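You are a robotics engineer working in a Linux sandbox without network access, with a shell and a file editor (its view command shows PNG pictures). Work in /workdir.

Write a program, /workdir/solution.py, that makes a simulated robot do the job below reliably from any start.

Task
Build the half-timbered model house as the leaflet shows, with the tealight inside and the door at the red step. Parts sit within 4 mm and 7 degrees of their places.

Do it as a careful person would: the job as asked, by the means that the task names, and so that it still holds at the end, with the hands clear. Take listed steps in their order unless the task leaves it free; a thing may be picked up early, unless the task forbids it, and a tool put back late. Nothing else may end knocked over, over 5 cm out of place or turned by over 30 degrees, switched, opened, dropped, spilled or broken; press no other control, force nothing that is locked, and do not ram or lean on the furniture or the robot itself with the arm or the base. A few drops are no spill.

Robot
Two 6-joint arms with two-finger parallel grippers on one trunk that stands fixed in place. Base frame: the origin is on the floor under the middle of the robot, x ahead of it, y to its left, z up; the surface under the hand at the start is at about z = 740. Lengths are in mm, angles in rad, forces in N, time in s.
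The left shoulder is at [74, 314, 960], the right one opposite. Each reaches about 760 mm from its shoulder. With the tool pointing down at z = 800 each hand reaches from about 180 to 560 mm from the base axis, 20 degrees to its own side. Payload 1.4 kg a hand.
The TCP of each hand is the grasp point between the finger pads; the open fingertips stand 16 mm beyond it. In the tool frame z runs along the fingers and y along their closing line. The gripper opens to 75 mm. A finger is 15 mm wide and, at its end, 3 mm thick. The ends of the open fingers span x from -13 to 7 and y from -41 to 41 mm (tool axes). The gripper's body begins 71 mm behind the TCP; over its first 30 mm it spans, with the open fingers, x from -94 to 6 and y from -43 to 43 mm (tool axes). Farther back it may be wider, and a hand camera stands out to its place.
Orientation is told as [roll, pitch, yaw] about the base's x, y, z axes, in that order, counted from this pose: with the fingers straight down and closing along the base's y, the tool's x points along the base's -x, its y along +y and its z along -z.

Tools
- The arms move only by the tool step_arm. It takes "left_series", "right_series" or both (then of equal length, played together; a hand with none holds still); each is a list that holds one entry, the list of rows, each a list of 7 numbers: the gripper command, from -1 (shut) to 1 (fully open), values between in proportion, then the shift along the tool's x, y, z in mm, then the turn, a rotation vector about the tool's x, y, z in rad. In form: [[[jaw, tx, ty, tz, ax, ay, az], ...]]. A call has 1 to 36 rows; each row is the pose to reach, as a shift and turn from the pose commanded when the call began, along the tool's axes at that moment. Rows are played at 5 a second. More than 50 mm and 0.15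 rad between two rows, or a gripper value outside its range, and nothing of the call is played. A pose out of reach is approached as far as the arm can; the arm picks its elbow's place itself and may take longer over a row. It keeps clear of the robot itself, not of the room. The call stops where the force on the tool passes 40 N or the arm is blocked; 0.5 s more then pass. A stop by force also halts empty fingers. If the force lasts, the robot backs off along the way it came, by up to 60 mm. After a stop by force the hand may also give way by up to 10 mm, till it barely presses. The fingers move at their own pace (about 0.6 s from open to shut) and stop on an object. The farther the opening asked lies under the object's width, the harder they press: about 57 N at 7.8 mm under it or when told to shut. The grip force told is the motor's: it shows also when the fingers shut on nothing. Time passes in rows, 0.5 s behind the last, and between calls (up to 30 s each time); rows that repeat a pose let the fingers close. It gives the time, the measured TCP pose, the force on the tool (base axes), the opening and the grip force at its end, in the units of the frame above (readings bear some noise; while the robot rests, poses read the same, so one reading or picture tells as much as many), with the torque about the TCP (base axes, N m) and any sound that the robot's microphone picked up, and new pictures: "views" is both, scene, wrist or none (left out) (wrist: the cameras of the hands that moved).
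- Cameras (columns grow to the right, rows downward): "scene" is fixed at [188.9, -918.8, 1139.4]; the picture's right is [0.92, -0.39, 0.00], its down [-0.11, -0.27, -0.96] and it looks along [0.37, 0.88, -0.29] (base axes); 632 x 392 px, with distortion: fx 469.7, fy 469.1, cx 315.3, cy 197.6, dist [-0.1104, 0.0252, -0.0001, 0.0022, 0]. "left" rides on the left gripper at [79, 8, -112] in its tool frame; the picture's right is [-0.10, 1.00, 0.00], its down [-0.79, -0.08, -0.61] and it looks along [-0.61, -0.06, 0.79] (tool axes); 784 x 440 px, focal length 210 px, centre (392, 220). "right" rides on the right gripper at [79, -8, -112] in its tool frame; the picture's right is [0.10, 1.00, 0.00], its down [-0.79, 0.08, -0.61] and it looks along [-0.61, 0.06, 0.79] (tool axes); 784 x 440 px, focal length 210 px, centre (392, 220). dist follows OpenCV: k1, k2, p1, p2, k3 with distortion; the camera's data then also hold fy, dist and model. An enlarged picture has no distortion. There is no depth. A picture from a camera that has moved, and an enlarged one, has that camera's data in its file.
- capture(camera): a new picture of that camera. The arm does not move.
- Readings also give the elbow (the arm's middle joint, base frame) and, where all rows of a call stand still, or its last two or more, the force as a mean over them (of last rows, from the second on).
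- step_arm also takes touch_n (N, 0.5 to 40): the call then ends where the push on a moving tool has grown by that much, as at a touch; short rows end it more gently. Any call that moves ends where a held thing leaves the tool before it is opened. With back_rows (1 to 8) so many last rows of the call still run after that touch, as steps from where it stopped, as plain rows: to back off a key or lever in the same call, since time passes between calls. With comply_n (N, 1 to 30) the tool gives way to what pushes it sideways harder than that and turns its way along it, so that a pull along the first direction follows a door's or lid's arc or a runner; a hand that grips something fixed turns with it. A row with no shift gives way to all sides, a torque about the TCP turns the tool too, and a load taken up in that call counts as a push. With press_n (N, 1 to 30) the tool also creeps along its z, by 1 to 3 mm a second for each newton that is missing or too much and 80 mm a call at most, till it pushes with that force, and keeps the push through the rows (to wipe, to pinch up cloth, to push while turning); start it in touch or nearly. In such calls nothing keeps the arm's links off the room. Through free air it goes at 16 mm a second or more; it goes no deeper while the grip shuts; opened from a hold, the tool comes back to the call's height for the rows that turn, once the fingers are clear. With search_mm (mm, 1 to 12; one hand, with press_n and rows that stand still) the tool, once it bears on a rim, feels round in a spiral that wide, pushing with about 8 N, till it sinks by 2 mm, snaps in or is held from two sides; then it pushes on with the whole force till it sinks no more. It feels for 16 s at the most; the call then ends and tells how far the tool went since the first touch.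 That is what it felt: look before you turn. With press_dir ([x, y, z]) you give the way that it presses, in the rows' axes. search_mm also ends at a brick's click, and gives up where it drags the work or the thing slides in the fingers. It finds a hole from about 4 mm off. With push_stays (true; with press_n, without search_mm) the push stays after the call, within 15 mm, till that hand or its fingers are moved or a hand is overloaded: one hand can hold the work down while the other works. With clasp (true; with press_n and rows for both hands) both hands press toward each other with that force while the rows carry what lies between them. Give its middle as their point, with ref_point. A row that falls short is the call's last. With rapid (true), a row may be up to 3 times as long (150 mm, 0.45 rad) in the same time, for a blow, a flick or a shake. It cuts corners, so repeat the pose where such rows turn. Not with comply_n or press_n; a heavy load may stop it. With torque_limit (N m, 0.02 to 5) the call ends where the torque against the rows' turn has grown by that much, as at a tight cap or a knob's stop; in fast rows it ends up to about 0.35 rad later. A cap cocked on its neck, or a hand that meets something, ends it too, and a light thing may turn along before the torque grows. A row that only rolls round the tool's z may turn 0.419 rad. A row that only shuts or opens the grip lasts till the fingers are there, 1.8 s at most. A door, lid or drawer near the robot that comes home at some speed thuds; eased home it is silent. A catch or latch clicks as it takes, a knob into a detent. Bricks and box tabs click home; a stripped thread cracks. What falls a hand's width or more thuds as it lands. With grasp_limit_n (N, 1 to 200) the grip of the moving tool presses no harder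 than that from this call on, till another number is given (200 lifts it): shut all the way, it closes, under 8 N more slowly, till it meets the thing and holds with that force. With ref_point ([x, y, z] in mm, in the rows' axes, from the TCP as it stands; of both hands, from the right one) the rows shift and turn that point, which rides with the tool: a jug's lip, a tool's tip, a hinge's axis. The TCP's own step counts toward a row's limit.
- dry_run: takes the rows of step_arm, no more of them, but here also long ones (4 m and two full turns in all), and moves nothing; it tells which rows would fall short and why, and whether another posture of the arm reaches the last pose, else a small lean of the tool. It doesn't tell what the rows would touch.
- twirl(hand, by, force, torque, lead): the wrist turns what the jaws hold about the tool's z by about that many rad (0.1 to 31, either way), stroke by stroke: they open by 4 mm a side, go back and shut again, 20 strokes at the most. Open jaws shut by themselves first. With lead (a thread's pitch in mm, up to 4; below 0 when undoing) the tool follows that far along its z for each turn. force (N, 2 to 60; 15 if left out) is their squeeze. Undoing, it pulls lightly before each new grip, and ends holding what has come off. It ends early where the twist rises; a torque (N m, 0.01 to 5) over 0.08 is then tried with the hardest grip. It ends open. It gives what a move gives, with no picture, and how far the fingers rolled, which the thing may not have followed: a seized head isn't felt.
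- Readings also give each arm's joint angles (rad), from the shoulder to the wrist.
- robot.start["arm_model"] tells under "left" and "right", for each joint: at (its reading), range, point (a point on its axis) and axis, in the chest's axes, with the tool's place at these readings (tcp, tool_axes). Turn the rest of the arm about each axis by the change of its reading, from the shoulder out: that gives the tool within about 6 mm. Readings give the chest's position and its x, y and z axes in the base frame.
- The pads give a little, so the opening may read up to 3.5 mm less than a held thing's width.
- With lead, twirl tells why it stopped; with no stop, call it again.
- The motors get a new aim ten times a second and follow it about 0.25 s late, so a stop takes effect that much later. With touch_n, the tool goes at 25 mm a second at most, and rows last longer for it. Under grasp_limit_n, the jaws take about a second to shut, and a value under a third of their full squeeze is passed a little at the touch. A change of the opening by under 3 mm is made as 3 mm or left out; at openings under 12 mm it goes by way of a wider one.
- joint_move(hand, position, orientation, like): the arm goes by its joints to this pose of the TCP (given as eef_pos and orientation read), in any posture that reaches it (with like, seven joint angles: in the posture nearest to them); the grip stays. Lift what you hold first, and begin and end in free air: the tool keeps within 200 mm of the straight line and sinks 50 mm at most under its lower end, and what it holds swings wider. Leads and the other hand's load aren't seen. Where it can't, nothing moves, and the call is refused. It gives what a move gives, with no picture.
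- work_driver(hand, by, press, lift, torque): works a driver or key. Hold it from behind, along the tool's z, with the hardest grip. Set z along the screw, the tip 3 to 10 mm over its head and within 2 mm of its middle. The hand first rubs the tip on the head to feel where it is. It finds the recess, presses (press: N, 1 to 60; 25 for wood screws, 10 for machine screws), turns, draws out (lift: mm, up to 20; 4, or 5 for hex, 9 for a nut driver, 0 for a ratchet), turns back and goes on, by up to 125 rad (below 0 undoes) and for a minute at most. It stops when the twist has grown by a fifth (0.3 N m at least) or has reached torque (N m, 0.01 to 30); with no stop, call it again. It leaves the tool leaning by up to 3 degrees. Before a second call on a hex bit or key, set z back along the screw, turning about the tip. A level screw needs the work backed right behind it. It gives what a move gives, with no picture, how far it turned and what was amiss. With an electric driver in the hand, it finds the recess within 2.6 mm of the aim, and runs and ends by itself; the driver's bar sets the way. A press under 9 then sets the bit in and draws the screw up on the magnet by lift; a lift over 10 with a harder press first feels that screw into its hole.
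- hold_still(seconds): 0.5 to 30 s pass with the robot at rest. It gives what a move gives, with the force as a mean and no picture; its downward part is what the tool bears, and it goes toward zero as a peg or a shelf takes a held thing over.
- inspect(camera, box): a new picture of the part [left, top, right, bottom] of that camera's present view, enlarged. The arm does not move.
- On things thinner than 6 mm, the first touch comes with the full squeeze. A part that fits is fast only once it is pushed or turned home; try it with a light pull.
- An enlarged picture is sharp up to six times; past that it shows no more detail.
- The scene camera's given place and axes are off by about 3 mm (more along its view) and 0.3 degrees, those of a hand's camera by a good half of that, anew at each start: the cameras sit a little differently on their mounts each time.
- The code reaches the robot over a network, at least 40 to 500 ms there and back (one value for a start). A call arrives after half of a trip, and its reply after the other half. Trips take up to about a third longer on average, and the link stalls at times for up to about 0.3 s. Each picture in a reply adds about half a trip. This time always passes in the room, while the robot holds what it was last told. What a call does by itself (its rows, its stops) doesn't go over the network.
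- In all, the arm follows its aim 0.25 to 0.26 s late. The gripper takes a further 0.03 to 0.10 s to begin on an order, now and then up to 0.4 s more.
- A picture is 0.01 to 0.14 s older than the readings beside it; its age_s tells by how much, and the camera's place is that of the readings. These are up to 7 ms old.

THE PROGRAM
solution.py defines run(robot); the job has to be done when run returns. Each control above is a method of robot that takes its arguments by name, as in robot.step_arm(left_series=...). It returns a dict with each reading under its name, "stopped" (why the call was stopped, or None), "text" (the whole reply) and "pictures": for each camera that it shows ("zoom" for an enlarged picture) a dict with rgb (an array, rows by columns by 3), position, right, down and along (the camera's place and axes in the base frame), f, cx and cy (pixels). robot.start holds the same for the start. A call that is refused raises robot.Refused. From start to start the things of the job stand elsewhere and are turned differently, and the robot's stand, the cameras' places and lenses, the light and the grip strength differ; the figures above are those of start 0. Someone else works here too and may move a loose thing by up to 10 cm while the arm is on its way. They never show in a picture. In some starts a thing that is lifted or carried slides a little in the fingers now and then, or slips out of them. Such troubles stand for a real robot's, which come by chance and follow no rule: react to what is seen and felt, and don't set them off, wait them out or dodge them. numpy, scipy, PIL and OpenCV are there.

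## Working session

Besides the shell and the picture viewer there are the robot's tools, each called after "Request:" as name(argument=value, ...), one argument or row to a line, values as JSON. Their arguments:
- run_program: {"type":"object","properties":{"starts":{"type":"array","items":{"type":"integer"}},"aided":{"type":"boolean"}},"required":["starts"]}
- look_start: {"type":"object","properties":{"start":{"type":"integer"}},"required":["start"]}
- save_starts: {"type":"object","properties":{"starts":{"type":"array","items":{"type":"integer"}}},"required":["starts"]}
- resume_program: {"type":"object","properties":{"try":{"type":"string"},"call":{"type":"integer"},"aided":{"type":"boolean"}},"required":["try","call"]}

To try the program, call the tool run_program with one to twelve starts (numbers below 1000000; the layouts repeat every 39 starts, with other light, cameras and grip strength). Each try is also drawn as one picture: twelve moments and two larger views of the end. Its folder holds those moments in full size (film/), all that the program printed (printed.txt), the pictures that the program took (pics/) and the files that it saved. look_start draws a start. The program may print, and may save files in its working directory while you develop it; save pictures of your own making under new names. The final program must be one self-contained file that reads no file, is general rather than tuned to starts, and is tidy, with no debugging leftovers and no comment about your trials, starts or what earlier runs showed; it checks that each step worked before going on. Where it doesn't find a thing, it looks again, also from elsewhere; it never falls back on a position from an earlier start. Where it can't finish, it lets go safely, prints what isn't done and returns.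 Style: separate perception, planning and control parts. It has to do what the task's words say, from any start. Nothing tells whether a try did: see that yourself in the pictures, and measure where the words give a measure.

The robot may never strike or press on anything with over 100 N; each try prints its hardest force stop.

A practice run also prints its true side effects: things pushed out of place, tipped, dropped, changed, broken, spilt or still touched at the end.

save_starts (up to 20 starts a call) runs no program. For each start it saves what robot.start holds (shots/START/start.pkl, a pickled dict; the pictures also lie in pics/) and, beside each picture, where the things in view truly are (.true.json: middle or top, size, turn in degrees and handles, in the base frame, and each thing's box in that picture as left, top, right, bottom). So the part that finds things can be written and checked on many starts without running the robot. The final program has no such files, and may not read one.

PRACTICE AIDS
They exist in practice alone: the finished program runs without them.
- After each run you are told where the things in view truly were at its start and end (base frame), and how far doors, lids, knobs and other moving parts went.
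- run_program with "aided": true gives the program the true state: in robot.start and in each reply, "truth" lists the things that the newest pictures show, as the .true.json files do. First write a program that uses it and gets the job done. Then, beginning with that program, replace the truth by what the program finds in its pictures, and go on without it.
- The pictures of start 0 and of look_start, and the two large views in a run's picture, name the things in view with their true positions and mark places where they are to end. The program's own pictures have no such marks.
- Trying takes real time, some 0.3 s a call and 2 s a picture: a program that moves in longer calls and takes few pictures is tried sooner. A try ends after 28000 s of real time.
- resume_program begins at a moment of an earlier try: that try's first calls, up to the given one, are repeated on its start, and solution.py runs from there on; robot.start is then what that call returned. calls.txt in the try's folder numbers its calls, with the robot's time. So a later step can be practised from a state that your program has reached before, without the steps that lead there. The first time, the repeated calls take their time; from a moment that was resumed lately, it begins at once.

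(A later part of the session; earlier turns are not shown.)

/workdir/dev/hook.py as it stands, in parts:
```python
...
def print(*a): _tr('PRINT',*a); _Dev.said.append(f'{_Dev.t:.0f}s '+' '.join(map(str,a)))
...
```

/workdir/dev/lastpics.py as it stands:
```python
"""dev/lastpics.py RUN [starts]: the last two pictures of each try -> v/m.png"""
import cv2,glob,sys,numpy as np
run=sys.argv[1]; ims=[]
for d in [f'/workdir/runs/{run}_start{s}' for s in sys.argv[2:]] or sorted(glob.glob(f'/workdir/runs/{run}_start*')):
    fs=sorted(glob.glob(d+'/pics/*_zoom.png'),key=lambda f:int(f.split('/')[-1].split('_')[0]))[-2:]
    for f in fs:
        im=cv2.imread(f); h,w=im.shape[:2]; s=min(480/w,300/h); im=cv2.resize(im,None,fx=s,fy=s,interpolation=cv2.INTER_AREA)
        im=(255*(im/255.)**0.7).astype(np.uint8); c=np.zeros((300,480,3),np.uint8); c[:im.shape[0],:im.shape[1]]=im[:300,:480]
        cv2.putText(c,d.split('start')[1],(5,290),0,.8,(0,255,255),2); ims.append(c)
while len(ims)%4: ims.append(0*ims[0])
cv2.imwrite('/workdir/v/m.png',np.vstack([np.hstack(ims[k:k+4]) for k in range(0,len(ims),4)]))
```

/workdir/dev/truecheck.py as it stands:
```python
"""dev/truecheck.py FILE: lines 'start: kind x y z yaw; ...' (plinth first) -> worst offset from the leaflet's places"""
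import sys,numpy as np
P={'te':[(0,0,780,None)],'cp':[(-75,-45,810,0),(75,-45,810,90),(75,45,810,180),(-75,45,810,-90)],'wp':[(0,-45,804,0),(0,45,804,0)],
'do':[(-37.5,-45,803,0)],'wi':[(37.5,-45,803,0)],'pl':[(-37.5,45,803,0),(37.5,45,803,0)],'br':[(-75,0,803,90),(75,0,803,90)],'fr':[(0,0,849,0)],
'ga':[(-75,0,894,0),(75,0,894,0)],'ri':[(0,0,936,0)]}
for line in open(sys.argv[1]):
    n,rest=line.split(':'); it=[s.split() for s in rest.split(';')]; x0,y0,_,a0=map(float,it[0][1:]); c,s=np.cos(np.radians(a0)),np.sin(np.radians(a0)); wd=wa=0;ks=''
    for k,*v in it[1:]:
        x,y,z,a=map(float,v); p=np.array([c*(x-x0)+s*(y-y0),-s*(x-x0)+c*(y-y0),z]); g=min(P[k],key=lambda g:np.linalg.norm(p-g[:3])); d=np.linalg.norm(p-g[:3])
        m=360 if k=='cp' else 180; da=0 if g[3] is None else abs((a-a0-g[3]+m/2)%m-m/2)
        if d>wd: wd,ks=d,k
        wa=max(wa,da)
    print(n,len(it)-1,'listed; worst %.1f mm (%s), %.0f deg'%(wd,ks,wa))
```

Request:
run_program(
  starts=[256,253,258,259,260,261,262,263,264,265,266,267],
)

```text
start 256: the program ran to its end; ended at 1438 s after 795 calls; force stops 0; side effects: none; picture: runs/033_start256/film.png
truly, at the start (base frame, mm): house plinth middle [369.0, -99.0, 754.0], turned -35.0 degrees; electric tealight middle [703.0, 69.0, 756.0], turned -132.0 degrees; corner post middle [319.0, 389.0, 803.0], turned -21.0 degrees; corner post middle [367.0, 370.0, 803.0], turned -111.0 degrees; corner post middle [416.0, 351.0, 803.0], turned -21.0 degrees; corner post middle [300.0, 340.0, 803.0], turned -111.0 degrees; wall post middle [349.0, 322.0, 797.0], turned -21.0 degrees; wall post middle [397.0, 303.0, 797.0], turned -111.0 degrees; door panel middle [388.0, 194.0, 783.0], turned -80.0 degrees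; window panel middle [408.0, 88.0, 783.0], turned -80.0 degrees; plaster panel middle [434.0, 202.0, 783.0], turned -80.0 degrees; plaster panel middle [453.0, 96.0, 783.0], turned -80.0 degrees; brick panel middle [479.0, 211.0, 783.0], turned -80.0 degrees; brick panel middle [498.0, 104.0, 783.0], turned -80.0 degrees; timber frame middle [331.0, -378.0, 747.0], turned -68.0 degrees; house gable middle [606.0, -446.0, 777.0], turned 164.0 degrees
truly, at the end (base frame, mm): house plinth middle [359.0, -61.0, 754.0], turned -17.0 degrees; electric tealight middle [359.0, -61.0, 780.0], turned -155.0 degrees; corner post middle [273.0, -81.0, 810.0], turned -17.0 degrees; corner post middle [417.0, -126.0, 810.0], turned 72.0 degrees; corner post middle [444.0, -40.0, 810.0], turned 162.0 degrees; corner post middle [301.0, 5.0, 810.0], turned -107.0 degrees; wall post middle [345.0, -103.0, 804.0], turned -18.0 degrees; wall post middle [372.0, -18.0, 804.0], turned 162.0 degrees; door panel middle [310.0, -92.0, 803.0], turned -17.0 degrees; window panel middle [382.0, -114.0, 803.0], turned 163.0 degrees; plaster panel middle [337.0, -7.0, 803.0], turned -18.0 degrees; plaster panel middle [407.0, -29.0, 803.0], turned -17.0 degrees; brick panel middle [430.0, -83.0, 803.0], turned -107.0 degrees; brick panel middle [288.0, -38.0, 803.0], turned -108.0 degrees; timber frame middle [358.0, -61.0, 849.0], turned -18.0 degrees; house gable middle [288.0, -38.0, 894.0], turned 162.0 degrees
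Setback: the gable has shifted in the fingers.
Setback: the right arm stopped: stopped in row 9 (right hand): the held thing left the tool; the commanded pose is now the measured one.
Setback: the right arm can't reach that far.
Setback: the roof half isn't where it was.
The house is built.

start 253: the program ran to its end; ended at 1153 s after 648 calls; force stops 0; side effects: none; picture: runs/033_start253/film.png
truly, at the start (base frame, mm): house plinth middle [314.0, -34.0, 754.0], turned 19.0 degrees; electric tealight middle [644.0, 47.0, 756.0], turned -7.0 degrees; corner post middle [406.0, 391.0, 803.0], turned 1.0 degrees; corner post middle [458.0, 392.0, 803.0], turned -89.0 degrees; corner post middle [510.0, 393.0, 803.0], turned 1.0 degrees; corner post middle [407.0, 339.0, 803.0], turned -89.0 degrees; wall post middle [459.0, 340.0, 797.0], turned 1.0 degrees; wall post middle [511.0, 341.0, 797.0], turned -89.0 degrees; door panel middle [401.0, 241.0, 783.0], turned -84.0 degrees; window panel middle [413.0, 134.0, 783.0], turned -84.0 degrees; plaster panel middle [446.0, 246.0, 783.0], turned -84.0 degrees; plaster panel middle [458.0, 139.0, 783.0], turned -84.0 degrees; brick panel middle [492.0, 251.0, 783.0], turned -84.0 degrees; brick panel middle [504.0, 144.0, 783.0], turned -84.0 degrees; timber frame middle [434.0, -282.0, 747.0], turned -106.0 degrees; house gable middle [429.0, -429.0, 777.0], turned -80.0 degrees
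truly, at the end (base frame, mm): house plinth middle [360.0, -29.0, 754.0], turned -8.0 degrees; corner post middle [292.0, 26.0, 810.0], turned -97.0 degrees; corner post middle [428.0, -84.0, 810.0], turned 82.0 degrees; corner post middle [279.0, -63.0, 810.0], turned -7.0 degrees; corner post middle [440.0, 5.0, 810.0], turned 172.0 degrees; wall post middle [354.0, -73.0, 804.0], turned -8.0 degrees; wall post middle [366.0, 15.0, 804.0], turned 172.0 degrees; door panel middle [317.0, -68.0, 803.0], turned -8.0 degrees; window panel middle [392.0, -79.0, 803.0], turned -9.0 degrees; plaster panel middle [329.0, 20.0, 803.0], turned -7.0 degrees; plaster panel middle [403.0, 10.0, 803.0], turned -8.0 degrees; brick panel middle [286.0, -19.0, 803.0], turned -98.0 degrees; brick panel middle [434.0, -39.0, 803.0], turned -98.0 degrees; timber frame middle [360.0, -30.0, 849.0], turned -8.0 degrees; house gable middle [286.0, -20.0, 894.0], turned -8.0 degrees; house gable middle [435.0, -40.0, 894.0], turned 172.0 degrees
Setback: the plinth isn't where it was.
The house is built.

start 258: the program ran to its end; ended at 1254 s after 709 calls; force stops 0; side effects: none; picture: runs/033_start258/film.png
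truly, at the start (base frame, mm): house plinth middle [399.0, 154.0, 754.0], turned 177.0 degrees; electric tealight middle [630.0, 167.0, 756.0], turned 44.0 degrees; corner post middle [319.0, 576.0, 803.0], turned -11.0 degrees; corner post middle [370.0, 566.0, 803.0], turned -101.0 degrees; corner post middle [421.0, 557.0, 803.0], turned -11.0 degrees; corner post middle [309.0, 525.0, 803.0], turned -101.0 degrees; wall post middle [360.0, 515.0, 797.0], turned -11.0 degrees; wall post middle [411.0, 506.0, 797.0], turned -101.0 degrees; door panel middle [459.0, 410.0, 783.0], turned -91.0 degrees; window panel middle [456.0, 302.0, 783.0], turned -91.0 degrees; plaster panel middle [505.0, 409.0, 783.0], turned -91.0 degrees; plaster panel middle [502.0, 301.0, 783.0], turned -91.0 degrees; brick panel middle [551.0, 408.0, 783.0], turned -91.0 degrees; brick panel middle [548.0, 300.0, 783.0], turned -91.0 degrees; timber frame middle [342.0, -102.0, 747.0], turned -98.0 degrees; house gable middle [604.0, -378.0, 777.0], turned 14.0 degrees
truly, at the end (base frame, mm): house plinth middle [343.0, 131.0, 754.0], turned -179.0 degrees; electric tealight middle [344.0, 130.0, 780.0], turned -11.0 degrees; corner post middle [418.0, 177.0, 810.0], turned -179.0 degrees; corner post middle [267.0, 175.0, 810.0], turned -89.0 degrees; corner post middle [269.0, 84.0, 810.0], turned 0.0 degrees; corner post middle [419.0, 87.0, 810.0], turned 91.0 degrees; wall post middle [344.0, 86.0, 804.0], turned -179.0 degrees; wall post middle [342.0, 176.0, 804.0], turned -179.0 degrees; door panel middle [381.0, 177.0, 803.0], turned -179.0 degrees; window panel middle [304.0, 175.0, 803.0], turned 1.0 degrees; plaster panel middle [307.0, 86.0, 803.0], turned -179.0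 degrees; plaster panel middle [382.0, 86.0, 803.0], turned -179.0 degrees; brick panel middle [419.0, 132.0, 803.0], turned 91.0 degrees; brick panel middle [269.0, 129.0, 803.0], turned -89.0 degrees; timber frame middle [343.0, 131.0, 849.0], turned -179.0 degrees; house gable middle [420.0, 133.0, 894.0], turned -179.0 degrees
Setback: the left arm stopped: stopped in row 5 (left hand): the held thing left the tool; the commanded pose is now the measured one.
Setback: the timber frame isn't where it was.
Setback: the left arm stopped: stopped in row 5 (left hand): the held thing left the tool; the commanded pose is now the measured one.
The house is built.

start 259: the program ran to its end; ended at 1448 s after 726 calls; force stops 0; side effects: none; picture: runs/033_start259/film.png
truly, at the start (base frame, mm): house plinth middle [434.0, -9.0, 754.0], turned -177.0 degrees; electric tealight middle [663.0, 10.0, 756.0], turned 105.0 degrees; corner post middle [414.0, 447.0, 803.0], turned -20.0 degrees; corner post middle [463.0, 429.0, 803.0], turned -110.0 degrees; corner post middle [512.0, 411.0, 803.0], turned -20.0 degrees; corner post middle [396.0, 398.0, 803.0], turned -110.0 degrees; wall post middle [445.0, 380.0, 797.0], turned -20.0 degrees; wall post middle [494.0, 362.0, 797.0], turned -110.0 degrees; door panel middle [474.0, 266.0, 783.0], turned -92.0 degrees; window panel middle [470.0, 158.0, 783.0], turned -92.0 degrees; plaster panel middle [520.0, 264.0, 783.0], turned -92.0 degrees; plaster panel middle [516.0, 157.0, 783.0], turned -92.0 degrees; brick panel middle [566.0, 263.0, 783.0], turned -92.0 degrees; brick panel middle [562.0, 155.0, 783.0], turned -92.0 degrees; timber frame middle [437.0, -262.0, 747.0], turned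 1.0 degrees; house gable middle [506.0, -592.0, 777.0], turned 106.0 degrees
truly, at the end (base frame, mm): house plinth middle [368.0, -11.0, 754.0], turned 170.0 degrees; corner post middle [302.0, 47.0, 810.0], turned -100.0 degrees; corner post middle [434.0, -69.0, 810.0], turned 80.0 degrees; corner post middle [286.0, -42.0, 810.0], turned -9.0 degrees; corner post middle [450.0, 20.0, 810.0], turned 170.0 degrees; wall post middle [376.0, 33.0, 804.0], turned 170.0 degrees; wall post middle [361.0, -56.0, 804.0], turned 170.0 degrees; door panel middle [413.0, 26.0, 803.0], turned -10.0 degrees; window panel middle [339.0, 40.0, 803.0], turned -11.0 degrees; plaster panel middle [324.0, -49.0, 803.0], turned -10.0 degrees; plaster panel middle [397.0, -63.0, 803.0], turned -10.0 degrees; brick panel middle [295.0, 2.0, 803.0], turned -100.0 degrees; brick panel middle [443.0, -24.0, 803.0], turned -100.0 degrees; timber frame middle [368.0, -11.0, 849.0], turned 170.0 degrees; house gable middle [295.0, 2.0, 894.0], turned 170.0 degrees; house gable middle [443.0, -24.0, 894.0], turned -10.0 degrees
Setback: the tealight isn't where it was.
Setback: the right arm stopped: stopped in row 6 (right hand): the held thing left the tool; the commanded pose is now the measured one.
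The house is built.

start 260: the program ran to its end; ended at 1754 s after 875 calls; force stops 0; side effects: none; picture: runs/033_start260/film.png
truly, at the start (base frame, mm): house plinth middle [509.0, -26.0, 754.0], turned -92.0 degrees; electric tealight middle [675.0, 188.0, 756.0], turned -21.0 degrees; corner post middle [367.0, 390.0, 803.0], turned 2.0 degrees; corner post middle [419.0, 392.0, 803.0], turned -88.0 degrees; corner post middle [471.0, 393.0, 803.0], turned 2.0 degrees; corner post middle [369.0, 338.0, 803.0], turned -88.0 degrees; wall post middle [421.0, 340.0, 797.0], turned 2.0 degrees; wall post middle [473.0, 341.0, 797.0], turned -88.0 degrees; door panel middle [489.0, 254.0, 783.0], turned -90.0 degrees; window panel middle [489.0, 146.0, 783.0], turned -90.0 degrees; plaster panel middle [535.0, 254.0, 783.0], turned -90.0 degrees; plaster panel middle [535.0, 146.0, 783.0], turned -90.0 degrees; brick panel middle [581.0, 254.0, 783.0], turned -90.0 degrees; brick panel middle [581.0, 146.0, 783.0], turned -90.0 degrees; timber frame middle [401.0, -208.0, 747.0], turned -178.0 degrees; house gable middle [543.0, -348.0, 777.0], turned -174.0 degrees
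truly, at the end (base frame, mm): house plinth middle [345.0, -13.0, 754.0], turned -176.0 degrees; corner post middle [273.0, -63.0, 810.0], turned 4.0 degrees; corner post middle [423.0, -53.0, 810.0], turned 95.0 degrees; corner post middle [267.0, 27.0, 810.0], turned -87.0 degrees; corner post middle [417.0, 37.0, 810.0], turned -176.0 degrees; wall post middle [342.0, 32.0, 804.0], turned 4.0 degrees; wall post middle [348.0, -58.0, 804.0], turned -176.0 degrees; door panel middle [379.0, 34.0, 803.0], turned 4.0 degrees; window panel middle [304.0, 30.0, 803.0], turned 3.0 degrees; plaster panel middle [310.0, -61.0, 803.0], turned 4.0 degrees; plaster panel middle [385.0, -55.0, 803.0], turned 4.0 degrees; brick panel middle [271.0, -18.0, 803.0], turned 94.0 degrees; brick panel middle [421.0, -8.0, 803.0], turned -86.0 degrees; timber frame middle [345.0, -13.0, 849.0], turned -176.0 degrees; house gable middle [270.0, -18.0, 894.0], turned 4.0 degrees; house gable middle [420.0, -9.0, 894.0], turned 4.0 degrees
Setback: the left arm can't reach that far.
The house is built.

start 261: the program ran to its end; ended at 1246 s after 662 calls; force stops 0; side effects: none; picture: runs/033_start261/film.png
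truly, at the start (base frame, mm): house plinth middle [371.0, 53.0, 754.0], turned 158.0 degrees; electric tealight middle [631.0, 241.0, 756.0], turned 157.0 degrees; corner post middle [401.0, 506.0, 803.0], turned 7.0 degrees; corner post middle [453.0, 513.0, 803.0], turned -83.0 degrees; corner post middle [505.0, 519.0, 803.0], turned 7.0 degrees; corner post middle [408.0, 454.0, 803.0], turned -83.0 degrees; wall post middle [460.0, 461.0, 797.0], turned 7.0 degrees; wall post middle [511.0, 468.0, 797.0], turned -83.0 degrees; door panel middle [417.0, 361.0, 783.0], turned -92.0 degrees; window panel middle [414.0, 254.0, 783.0], turned -92.0 degrees; plaster panel middle [463.0, 360.0, 783.0], turned -92.0 degrees; plaster panel middle [460.0, 252.0, 783.0], turned -92.0 degrees; brick panel middle [509.0, 359.0, 783.0], turned -92.0 degrees; brick panel middle [506.0, 251.0, 783.0], turned -92.0 degrees; timber frame middle [349.0, -178.0, 747.0], turned -59.0 degrees; house gable middle [313.0, -410.0, 777.0], turned 149.0 degrees
truly, at the end (base frame, mm): house plinth middle [356.0, 65.0, 754.0], turned 164.0 degrees; corner post middle [296.0, 130.0, 810.0], turned -107.0 degrees; corner post middle [415.0, 1.0, 810.0], turned 73.0 degrees; corner post middle [271.0, 43.0, 810.0], turned -16.0 degrees; corner post middle [440.0, 87.0, 810.0], turned 164.0 degrees; wall post middle [368.0, 108.0, 804.0], turned 163.0 degrees; wall post middle [343.0, 22.0, 804.0], turned 163.0 degrees; door panel middle [404.0, 97.0, 803.0], turned 164.0 degrees; window panel middle [332.0, 119.0, 803.0], turned -16.0 degrees; plaster panel middle [379.0, 12.0, 803.0], turned 163.0 degrees; plaster panel middle [308.0, 33.0, 803.0], turned -16.0 degrees; brick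 panel middle [428.0, 43.0, 803.0], turned 73.0 degrees; brick panel middle [284.0, 87.0, 803.0], turned -106.0 degrees; timber frame middle [356.0, 65.0, 849.0], turned -16.0 degrees; house gable middle [427.0, 43.0, 894.0], turned 164.0 degrees; house gable middle [284.0, 87.0, 894.0], turned -16.0 degrees
Setback: the right arm can't reach that far.
Setback: the roof half isn't where it was.
The house is built.

start 262: the program ran to its end; ended at 1443 s after 782 calls; force stops 0; side effects: none; picture: runs/033_start262/film.png
truly, at the start (base frame, mm): house plinth middle [484.0, 8.0, 754.0], turned -96.0 degrees; electric tealight middle [652.0, 143.0, 756.0], turned 39.0 degrees; corner post middle [359.0, 495.0, 803.0], turned -27.0 degrees; corner post middle [405.0, 471.0, 803.0], turned -117.0 degrees; corner post middle [452.0, 447.0, 803.0], turned -27.0 degrees; corner post middle [335.0, 448.0, 803.0], turned -117.0 degrees; wall post middle [382.0, 425.0, 797.0], turned -27.0 degrees; wall post middle [428.0, 401.0, 797.0], turned -117.0 degrees; door panel middle [426.0, 298.0, 783.0], turned -87.0 degrees; window panel middle [433.0, 190.0, 783.0], turned -87.0 degrees; plaster panel middle [472.0, 300.0, 783.0], turned -87.0 degrees; plaster panel middle [478.0, 192.0, 783.0], turned -87.0 degrees; brick panel middle [518.0, 303.0, 783.0], turned -87.0 degrees; brick panel middle [524.0, 195.0, 783.0], turned -87.0 degrees; timber frame middle [428.0, -243.0, 747.0], turned 112.0 degrees; house gable middle [594.0, -467.0, 777.0], turned -32.0 degrees
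truly, at the end (base frame, mm): house plinth middle [320.0, 51.0, 754.0], turned -71.0 degrees; corner post middle [302.0, -34.0, 810.0], turned 19.0 degrees; corner post middle [338.0, 137.0, 810.0], turned -160.0 degrees; corner post middle [253.0, 108.0, 810.0], turned -70.0 degrees; corner post middle [387.0, -5.0, 810.0], turned 110.0 degrees; wall post middle [363.0, 66.0, 804.0], turned -71.0 degrees; wall post middle [278.0, 37.0, 804.0], turned -72.0 degrees; door panel middle [266.0, 73.0, 803.0], turned 109.0 degrees; window panel middle [291.0, 1.0, 803.0], turned -71.0 degrees; plaster panel middle [376.0, 30.0, 803.0], turned -71.0 degrees; brick panel middle [296.0, 122.0, 803.0], turned 18.0 degrees; brick panel middle [345.0, -20.0, 803.0], turned 20.0 degrees; timber frame middle [320.0, 51.0, 849.0], turned 109.0 degrees; house gable middle [344.0, -21.0, 894.0], turned -71.0 degrees; house gable middle [295.0, 123.0, 894.0], turned -71.0 degrees; ridge beam middle [320.0, 51.0, 936.0], turned -71.0 degrees
The house is built.

start 263: the program ran to its end; ended at 1182 s after 646 calls; force stops 0; side effects: none; picture: runs/033_start263/film.png
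truly, at the start (base frame, mm): house plinth middle [320.0, 78.0, 754.0], turned -95.0 degrees; electric tealight middle [659.0, 138.0, 756.0], turned -44.0 degrees; corner post middle [374.0, 414.0, 803.0], turned 2.0 degrees; corner post middle [426.0, 416.0, 803.0], turned -88.0 degrees; corner post middle [478.0, 418.0, 803.0], turned 2.0 degrees; corner post middle [376.0, 362.0, 803.0], turned -88.0 degrees; wall post middle [428.0, 364.0, 797.0], turned 2.0 degrees; wall post middle [480.0, 366.0, 797.0], turned -88.0 degrees; door panel middle [454.0, 268.0, 783.0], turned -90.0 degrees; window panel middle [453.0, 160.0, 783.0], turned -90.0 degrees; plaster panel middle [500.0, 268.0, 783.0], turned -90.0 degrees; plaster panel middle [499.0, 160.0, 783.0], turned -90.0 degrees; brick panel middle [546.0, 268.0, 783.0], turned -90.0 degrees; brick panel middle [545.0, 160.0, 783.0], turned -90.0 degrees; timber frame middle [438.0, -273.0, 747.0], turned 172.0 degrees; house gable middle [642.0, -378.0, 777.0], turned 145.0 degrees
truly, at the end (base frame, mm): house plinth middle [330.0, 104.0, 754.0], turned -92.0 degrees; electric tealight middle [330.0, 103.0, 780.0], turned 167.0 degrees; corner post middle [288.0, 181.0, 810.0], turned -92.0 degrees; corner post middle [372.0, 27.0, 810.0], turned 88.0 degrees; corner post middle [282.0, 30.0, 810.0], turned -3.0 degrees; corner post middle [378.0, 177.0, 810.0], turned 178.0 degrees; wall post middle [284.0, 105.0, 804.0], turned 88.0 degrees; wall post middle [375.0, 102.0, 804.0], turned -92.0 degrees; door panel middle [286.0, 143.0, 803.0], turned -92.0 degrees; window panel middle [284.0, 67.0, 803.0], turned -92.0 degrees; plaster panel middle [376.0, 139.0, 803.0], turned -92.0 degrees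; plaster panel middle [374.0, 64.0, 803.0], turned -93.0 degrees; brick panel middle [333.0, 178.0, 803.0], turned -2.0 degrees; brick panel middle [328.0, 28.0, 803.0], turned -2.0 degrees; timber frame middle [330.0, 103.0, 849.0], turned 88.0 degrees; house gable middle [333.0, 180.0, 894.0], turned 88.0 degrees
The house is built.

start 264: the program ran to its end; ended at 1251 s after 658 calls; force stops 0; side effects: none; picture: runs/033_start264/film.png
truly, at the start (base frame, mm): house plinth middle [378.0, -65.0, 754.0], turned 164.0 degrees; electric tealight middle [551.0, 114.0, 756.0], turned -60.0 degrees; corner post middle [330.0, 412.0, 803.0], turned -4.0 degrees; corner post middle [382.0, 409.0, 803.0], turned -94.0 degrees; corner post middle [433.0, 406.0, 803.0], turned -4.0 degrees; corner post middle [326.0, 360.0, 803.0], turned -94.0 degrees; wall post middle [378.0, 357.0, 797.0], turned -4.0 degrees; wall post middle [430.0, 354.0, 797.0], turned -94.0 degrees; door panel middle [357.0, 220.0, 783.0], turned -79.0 degrees; window panel middle [378.0, 114.0, 783.0], turned -79.0 degrees; plaster panel middle [403.0, 228.0, 783.0], turned -79.0 degrees; plaster panel middle [423.0, 122.0, 783.0], turned -79.0 degrees; brick panel middle [448.0, 237.0, 783.0], turned -79.0 degrees; brick panel middle [468.0, 131.0, 783.0], turned -79.0 degrees; timber frame middle [457.0, -274.0, 747.0], turned -91.0 degrees; house gable middle [388.0, -443.0, 777.0], turned -62.0 degrees
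truly, at the end (base frame, mm): house plinth middle [362.0, -54.0, 754.0], turned 170.0 degrees; electric tealight middle [362.0, -54.0, 780.0], turned 99.0 degrees; corner post middle [296.0, 3.0, 810.0], turned -100.0 degrees; corner post middle [428.0, -112.0, 810.0], turned 80.0 degrees; corner post middle [280.0, -86.0, 810.0], turned -10.0 degrees; corner post middle [444.0, -23.0, 810.0], turned 171.0 degrees; wall post middle [354.0, -99.0, 804.0], turned -9.0 degrees; wall post middle [369.0, -10.0, 804.0], turned 170.0 degrees; door panel middle [406.0, -17.0, 803.0], turned -10.0 degrees; window panel middle [332.0, -3.0, 803.0], turned -10.0 degrees; plaster panel middle [318.0, -93.0, 803.0], turned -9.0 degrees; plaster panel middle [391.0, -105.0, 803.0], turned -10.0 degrees; brick panel middle [288.0, -42.0, 803.0], turned -100.0 degrees; brick panel middle [437.0, -68.0, 803.0], turned -100.0 degrees; timber frame middle [361.0, -55.0, 849.0], turned -10.0 degrees; house gable middle [436.0, -67.0, 894.0], turned -10.0 degrees
Setback: the right arm can't reach that far.
The house is built.

start 265: the program ran to its end; ended at 1418 s after 803 calls; force stops 0; side effects: none; picture: runs/033_start265/film.png
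truly, at the start (base frame, mm): house plinth middle [459.0, -16.0, 754.0], turned 0.0 degrees; electric tealight middle [730.0, 42.0, 756.0], turned -119.0 degrees; corner post middle [383.0, 408.0, 803.0], turned 3.0 degrees; corner post middle [435.0, 411.0, 803.0], turned -87.0 degrees; corner post middle [487.0, 414.0, 803.0], turned 3.0 degrees; corner post middle [386.0, 356.0, 803.0], turned -87.0 degrees; wall post middle [438.0, 359.0, 797.0], turned 3.0 degrees; wall post middle [490.0, 362.0, 797.0], turned -87.0 degrees; door panel middle [421.0, 265.0, 783.0], turned -93.0 degrees; window panel middle [416.0, 157.0, 783.0], turned -93.0 degrees; plaster panel middle [467.0, 262.0, 783.0], turned -93.0 degrees; plaster panel middle [462.0, 154.0, 783.0], turned -93.0 degrees; brick panel middle [513.0, 260.0, 783.0], turned -93.0 degrees; brick panel middle [507.0, 152.0, 783.0], turned -93.0 degrees; timber frame middle [473.0, -205.0, 747.0], turned -151.0 degrees; house gable middle [402.0, -404.0, 777.0], turned -46.0 degrees
truly, at the end (base frame, mm): house plinth middle [397.0, 0.0, 754.0], turned -10.0 degrees; corner post middle [314.0, -31.0, 810.0], turned -10.0 degrees; corner post middle [479.0, 31.0, 810.0], turned 170.0 degrees; corner post middle [463.0, -58.0, 810.0], turned 80.0 degrees; corner post middle [331.0, 58.0, 810.0], turned -99.0 degrees; wall post middle [405.0, 44.0, 804.0], turned -10.0 degrees; wall post middle [389.0, -44.0, 804.0], turned 169.0 degrees; door panel middle [352.0, -38.0, 803.0], turned -10.0 degrees; window panel middle [426.0, -52.0, 803.0], turned -11.0 degrees; plaster panel middle [368.0, 51.0, 803.0], turned -10.0 degrees; plaster panel middle [441.0, 37.0, 803.0], turned -11.0 degrees; brick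 panel middle [323.0, 13.0, 803.0], turned -100.0 degrees; brick panel middle [471.0, -13.0, 803.0], turned -100.0 degrees; timber frame middle [397.0, 0.0, 849.0], turned -11.0 degrees; house gable middle [472.0, -14.0, 894.0], turned -10.0 degrees; house gable middle [323.0, 13.0, 894.0], turned -10.0 degrees
Setback: the tealight has shifted in the fingers.
Setback: the ridge beam doesn't go into its place.
The house is built.

start 266: the program ran to its end; ended at 1612 s after 896 calls; force stops 0; side effects: none; picture: runs/033_start266/film.png
truly, at the start (base frame, mm): house plinth middle [573.0, -100.0, 754.0], turned -88.0 degrees; electric tealight middle [761.0, -46.0, 756.0], turned 86.0 degrees; corner post middle [437.0, 398.0, 803.0], turned -5.0 degrees; corner post middle [489.0, 394.0, 803.0], turned -95.0 degrees; corner post middle [540.0, 389.0, 803.0], turned -5.0 degrees; corner post middle [432.0, 346.0, 803.0], turned -95.0 degrees; wall post middle [484.0, 342.0, 797.0], turned -5.0 degrees; wall post middle [536.0, 337.0, 797.0], turned -95.0 degrees; door panel middle [457.0, 197.0, 783.0], turned -84.0 degrees; window panel middle [469.0, 89.0, 783.0], turned -84.0 degrees; plaster panel middle [503.0, 201.0, 783.0], turned -84.0 degrees; plaster panel middle [515.0, 94.0, 783.0], turned -84.0 degrees; brick panel middle [549.0, 206.0, 783.0], turned -84.0 degrees; brick panel middle [560.0, 99.0, 783.0], turned -84.0 degrees; timber frame middle [380.0, -74.0, 747.0], turned -84.0 degrees; house gable middle [720.0, -488.0, 777.0], turned 13.0 degrees
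truly, at the end (base frame, mm): house plinth middle [338.0, -77.0, 754.0], turned -101.0 degrees; corner post middle [308.0, 5.0, 810.0], turned -100.0 degrees; corner post middle [369.0, -159.0, 810.0], turned 79.0 degrees; corner post middle [280.0, -142.0, 810.0], turned -10.0 degrees; corner post middle [397.0, -12.0, 810.0], turned 169.0 degrees; wall post middle [294.0, -69.0, 804.0], turned -101.0 degrees; wall post middle [383.0, -85.0, 804.0], turned -101.0 degrees; door panel middle [302.0, -32.0, 803.0], turned -101.0 degrees; window panel middle [287.0, -105.0, 803.0], turned -101.0 degrees; plaster panel middle [390.0, -49.0, 803.0], turned -101.0 degrees; plaster panel middle [376.0, -122.0, 803.0], turned -100.0 degrees; brick panel middle [353.0, -4.0, 803.0], turned -11.0 degrees; brick panel middle [325.0, -151.0, 803.0], turned -10.0 degrees; timber frame middle [339.0, -77.0, 849.0], turned -101.0 degrees; house gable middle [353.0, -3.0, 894.0], turned 80.0 degrees; house gable middle [325.0, -150.0, 894.0], turned -101.0 degrees
The house is built.

start 267: the program ran to its end; ended at 1275 s after 718 calls; force stops 0; side effects: none; picture: runs/033_start267/film.png
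truly, at the start (base frame, mm): house plinth middle [493.0, 10.0, 754.0], turned -97.0 degrees; electric tealight middle [647.0, 20.0, 756.0], turned 61.0 degrees; corner post middle [373.0, 447.0, 803.0], turned 21.0 degrees; corner post middle [421.0, 466.0, 803.0], turned -69.0 degrees; corner post middle [470.0, 485.0, 803.0], turned 21.0 degrees; corner post middle [391.0, 399.0, 803.0], turned -69.0 degrees; wall post middle [440.0, 418.0, 797.0], turned 21.0 degrees; wall post middle [488.0, 436.0, 797.0], turned -69.0 degrees; door panel middle [415.0, 297.0, 783.0], turned -90.0 degrees; window panel middle [416.0, 189.0, 783.0], turned -90.0 degrees; plaster panel middle [461.0, 297.0, 783.0], turned -90.0 degrees; plaster panel middle [462.0, 189.0, 783.0], turned -90.0 degrees; brick panel middle [507.0, 298.0, 783.0], turned -90.0 degrees; brick panel middle [508.0, 190.0, 783.0], turned -90.0 degrees; timber frame middle [464.0, -249.0, 747.0], turned -88.0 degrees; house gable middle [446.0, -426.0, 777.0], turned -95.0 degrees
truly, at the end (base frame, mm): house plinth middle [386.0, 10.0, 754.0], turned -14.0 degrees; corner post middle [324.0, 72.0, 810.0], turned -104.0 degrees; corner post middle [469.0, 35.0, 810.0], turned 166.0 degrees; corner post middle [448.0, -52.0, 810.0], turned 76.0 degrees; corner post middle [302.0, -15.0, 810.0], turned -14.0 degrees; wall post middle [375.0, -34.0, 804.0], turned 167.0 degrees; wall post middle [396.0, 54.0, 804.0], turned 166.0 degrees; door panel middle [338.0, -25.0, 803.0], turned -14.0 degrees; window panel middle [411.0, -43.0, 803.0], turned -14.0 degrees; plaster panel middle [361.0, 63.0, 803.0], turned -14.0 degrees; plaster panel middle [433.0, 44.0, 803.0], turned -14.0 degrees; brick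 panel middle [458.0, -9.0, 803.0], turned -104.0 degrees; brick panel middle [313.0, 28.0, 803.0], turned -104.0 degrees; timber frame middle [385.0, 9.0, 849.0], turned -14.0 degrees; house gable middle [458.0, -9.0, 894.0], turned -14.0 degrees; house gable middle [314.0, 28.0, 894.0], turned 166.0 degrees
The house is built.
```

```bash
cd /workdir && cmp solution.py runs/033_start267/solution.py && echo same && cat > /tmp/t033.txt <<'E'
256:P 359 -61 754 -17;te 359 -61 780 0;cp 273 -81 810 -17;cp 417 -126 810 72;cp 444 -40 810 162;cp 301 5 810 -107;wp 345 -103 804 -18;wp 372 -18 804 162;do 310 -92 803 -17;wi 382 -114 803 163;pl 337 -7 803 -18;pl 407 -29 803 -17;br 430 -83 803 -107;br 288 -38 803 -108;fr 358 -61 849 -18;ga 288 -38 894 162
253:P 360 -29 754 -8;cp 292 26 810 -97;cp 428 -84 810 82;cp 279 -63 810 -7;cp 440 5 810 172;wp 354 -73 804 -8;wp 366 15 804 172;do 317 -68 803 -8;wi 392 -79 803 -9;pl 329 20 803 -7;pl 403 10 803 -8;br 286 -19 803 -98;br 434 -39 803 -98;fr 360 -30 849 -8;ga 286 -20 894 -8;ga 435 -40 894 172
258:P 343 131 754 -179;te 344 130 780 0;cp 418 177 810 -179;cp 267 175 810 -89;cp 269 84 810 0;cp 419 87 810 91;wp 344 86 804 -179;wp 342 176 804 -179;do 381 177 803 -179;wi 304 175 803 1;pl 307 86 803 -179;pl 382 86 803 -179;br 419 132 803 91;br 269 129 803 -89;fr 343 131 849 -179;ga 420 133 894 -179
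259:P 368 -11 754 170;cp 302 47 810 -100;cp 434 -69 810 80;cp 286 -42 810 -9;cp 450 20 810 170;wp 376 33 804 170;wp 361 -56 804 170;do 413 26 803 -10;wi 339 40 803 -11;pl 324 -49 803 -10;pl 397 -63 803 -10;br 295 2 803 -100;br 443 -24 803 -100;fr 368 -11 849 170;ga 295 2 894 170;ga 443 -24 894 -10
260:P 345 -13 754 -176;cp 273 -63 810 4;cp 423 -53 810 95;cp 267 27 810 -87;cp 417 37 810 -176;wp 342 32 804 4;wp 348 -58 804 -176;do 379 34 803 4;wi 304 30 803 3;pl 310 -61 803 4;pl 385 -55 803 4;br 271 -18 803 94;br 421 -8 803 -86;fr 345 -13 849 -176;ga 270 -18 894 4;ga 420 -9 894 4
261:P 356 65 754 164;cp 296 130 810 -107;cp 415 1 810 73;cp 271 43 810 -16;cp 440 87 810 164;wp 368 108 804 163;wp 343 22 804 163;do 404 97 803 164;wi 332 119 803 -16;pl 379 12 803 163;pl 308 33 803 -16;br 428 43 803 73;br 284 87 803 -106;fr 356 65 849 -16;ga 427 43 894 164;ga 284 87 894 -16
262:P 320 51 754 -71;cp 302 -34 810 19;cp 338 137 810 -160;cp 253 108 810 -70;cp 387 -5 810 110;wp 363 66 804 -71;wp 278 37 804 -72;do 266 73 803 109;wi 291 1 803 -71;pl 376 30 803 -71;br 296 122 803 18;br 345 -20 803 20;fr 320 51 849 109;ga 344 -21 894 -71;ga 295 123 894 -71;ri 320 51 936 -71
263:P 330 104 754 -92;te 330 103 780 0;cp 288 181 810 -92;cp 372 27 810 88;cp 282 30 810 -3;cp 378 177 810 178;wp 284 105 804 88;wp 375 102 804 -92;do 286 143 803 -92;wi 284 67 803 -92;pl 376 139 803 -92;pl 374 64 803 -93;br 333 178 803 -2;br 328 28 803 -2;fr 330 103 849 88;ga 333 180 894 88
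264:P 362 -54 754 170;te 362 -54 780 0;cp 296 3 810 -100;cp 428 -112 810 80;cp 280 -86 810 -10;cp 444 -23 810 171;wp 354 -99 804 -9;wp 369 -10 804 170;do 406 -17 803 -10;wi 332 -3 803 -10;pl 318 -93 803 -9;pl 391 -105 803 -10;br 288 -42 803 -100;br 437 -68 803 -100;fr 361 -55 849 -10;ga 436 -67 894 -10
265:P 397 0 754 -10;cp 314 -31 810 -10;cp 479 31 810 170;cp 463 -58 810 80;cp 331 58 810 -99;wp 405 44 804 -10;wp 389 -44 804 169;do 352 -38 803 -10;wi 426 -52 803 -11;pl 368 51 803 -10;pl 441 37 803 -11;br 323 13 803 -100;br 471 -13 803 -100;fr 397 0 849 -11;ga 472 -14 894 -10;ga 323 13 894 -10
266:P 338 -77 754 -101;cp 308 5 810 -100;cp 369 -159 810 79;cp 280 -142 810 -10;cp 397 -12 810 169;wp 294 -69 804 -101;wp 383 -85 804 -101;do 302 -32 803 -101;wi 287 -105 803 -101;pl 390 -49 803 -101;pl 376 -122 803 -100;br 353 -4 803 -11;br 325 -151 803 -10;fr 339 -77 849 -101;ga 353 -3 894 80;ga 325 -150 894 -101
267:P 386 10 754 -14;cp 324 72 810 -104;cp 469 35 810 166;cp 448 -52 810 76;cp 302 -15 810 -14;wp 375 -34 804 167;wp 396 54 804 166;do 338 -25 803 -14;wi 411 -43 803 -14;pl 361 63 803 -14;pl 433 44 803 -14;br 458 -9 803 -104;br 313 28 803 -104;fr 385 9 849 -14;ga 458 -9 894 -14;ga 314 28 894 166
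E
python3 dev/truecheck.py /tmp/t033.txt; python3 dev/lastpics.py 033
```

```text
same
256 15 listed; worst 1.6 mm (cp), 1 deg
253 15 listed; worst 1.5 mm (ga), 1 deg
258 15 listed; worst 2.1 mm (ga), 1 deg
259 15 listed; worst 1.2 mm (pl), 1 deg
260 15 listed; worst 1.2 mm (ga), 1 deg
261 15 listed; worst 1.7 mm (ga), 1 deg
262 15 listed; worst 1.4 mm (do), 1 deg
263 15 listed; worst 1.2 mm (br), 1 deg
264 15 listed; worst 1.5 mm (br), 1 deg
265 15 listed; worst 1.5 mm (ga), 1 deg
266 15 listed; worst 1.5 mm (ga), 1 deg
267 15 listed; worst 1.4 mm (fr), 1 deg
```

View /workdir/v/m.png

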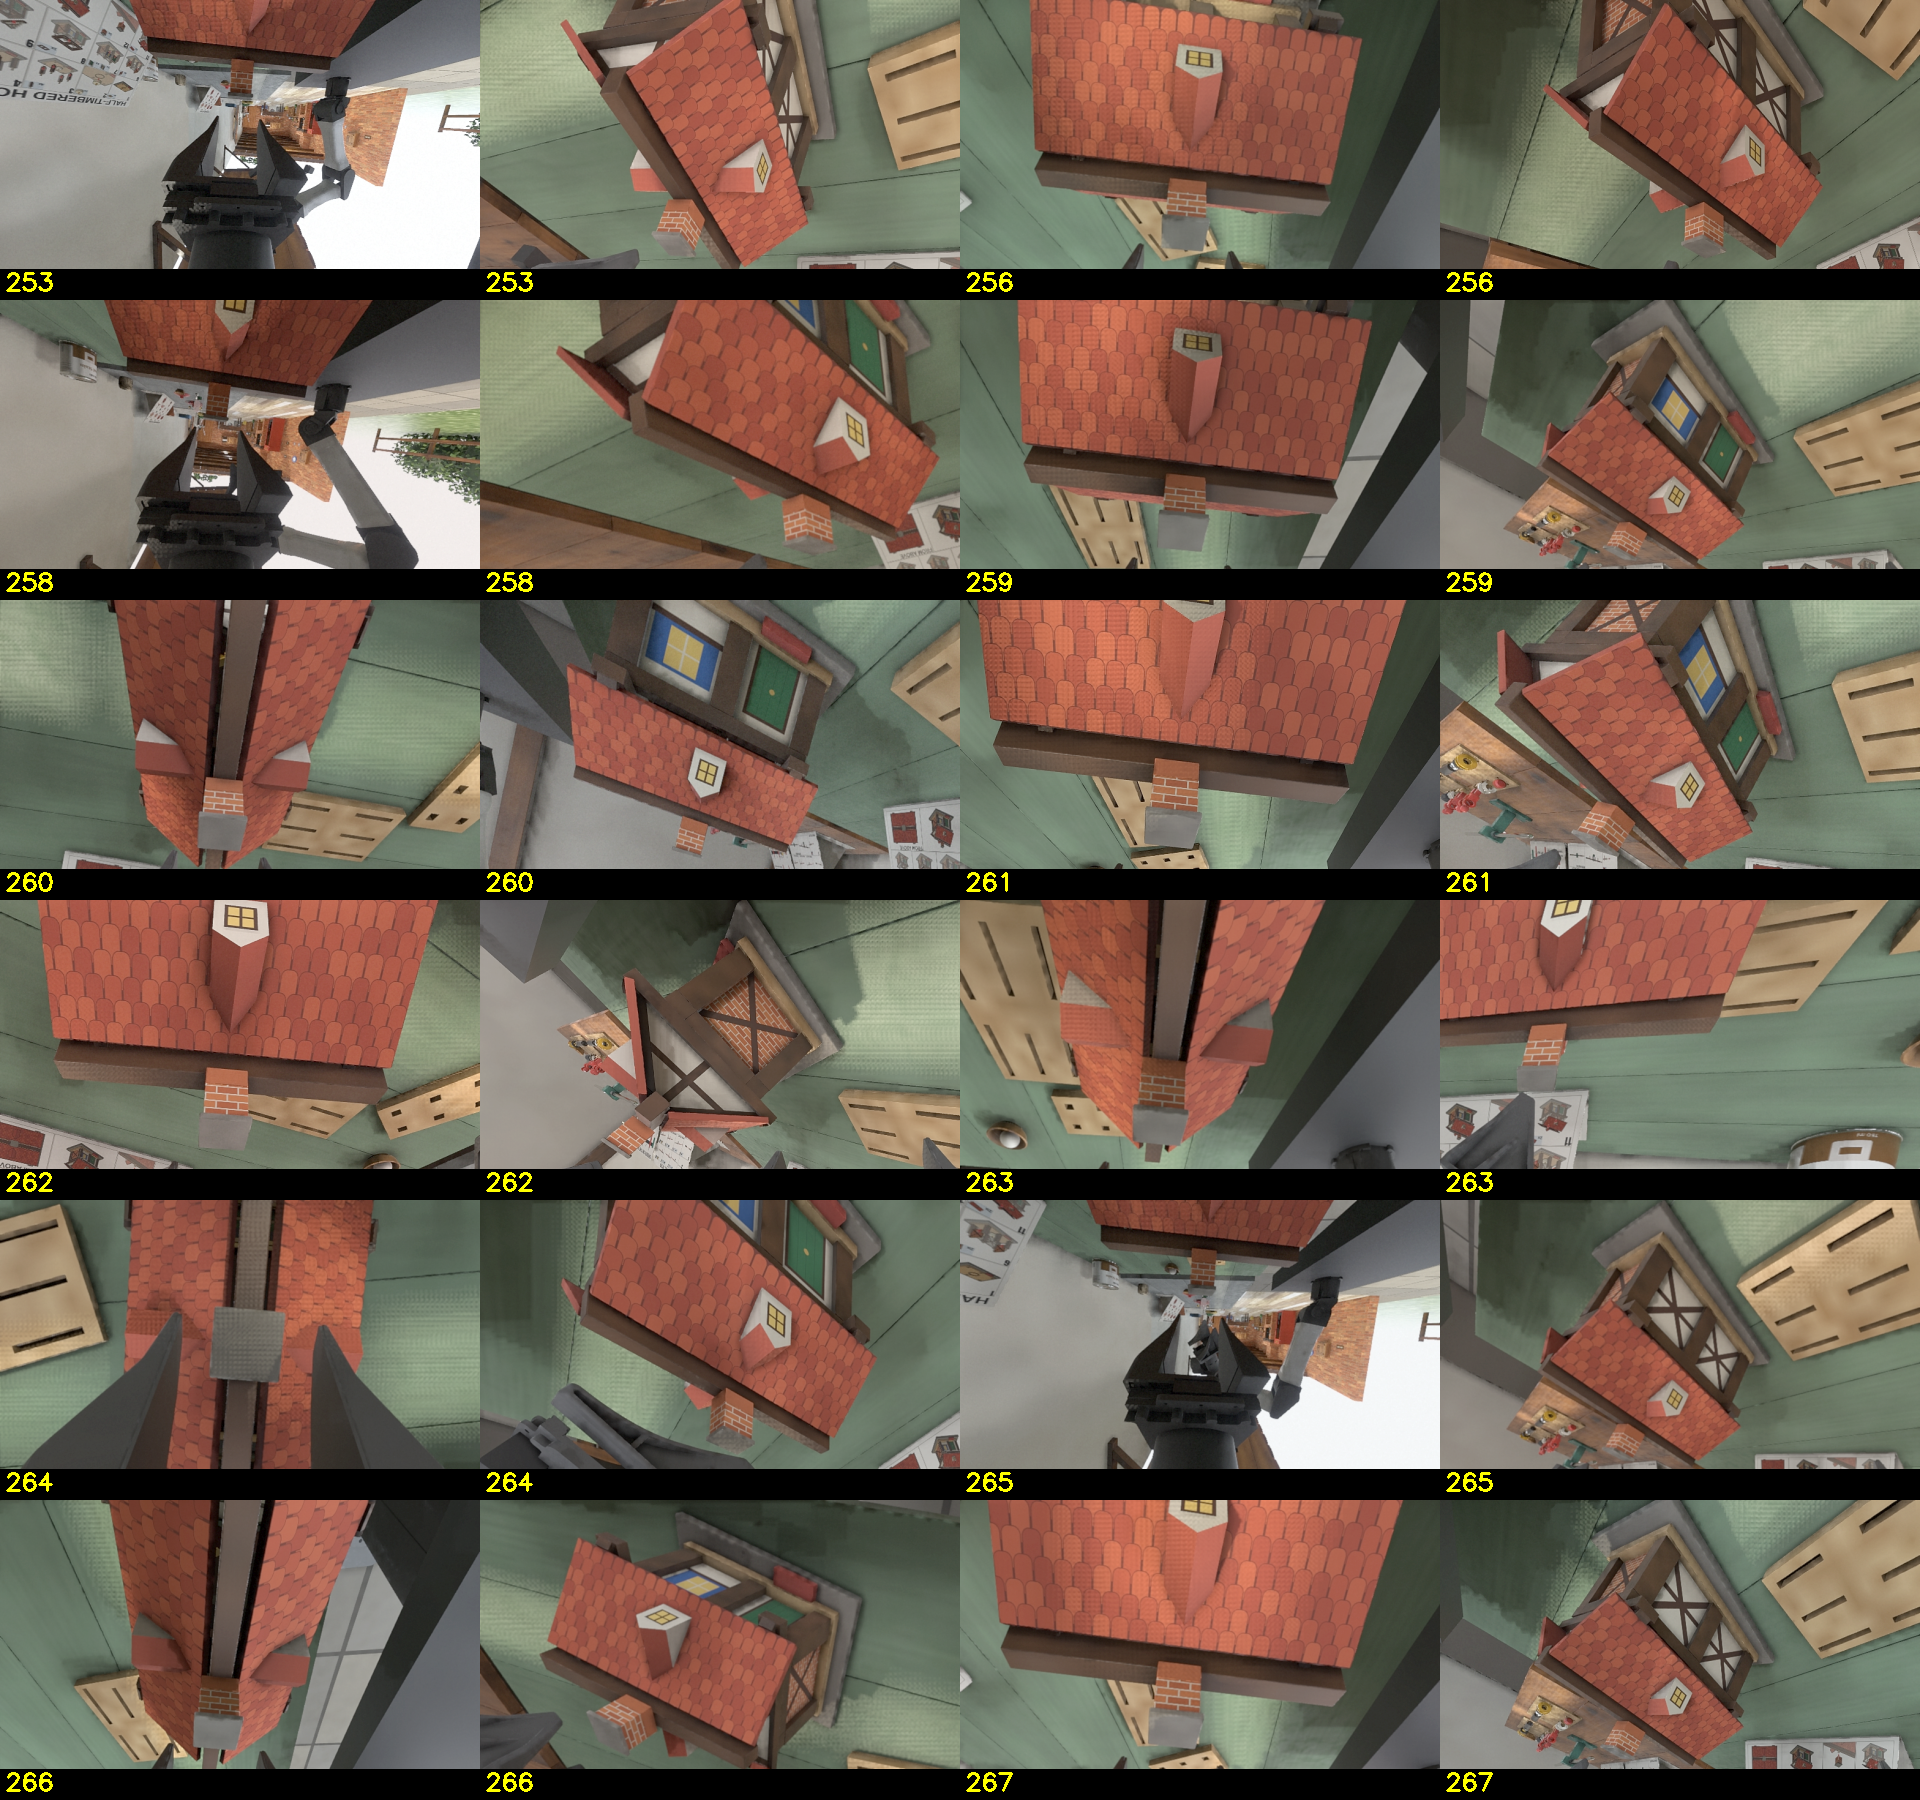

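```bash
cd /workdir && cmp solution.py runs/033_start267/solution.py && echo identical && PYTHONDONTWRITEBYTECODE=1 python3 -c "import ast;ast.parse(open('solution.py').read());print('parses')" && wc -l solution.py && grep -nE "open\(|pickle|truth|imwrite|\.save\(" solution.py | head
```

```text
identical
parses
3614 solution.py
1103:    """An arm's readings, and its offsets, flex and play, which lead from them to the truth."""
```

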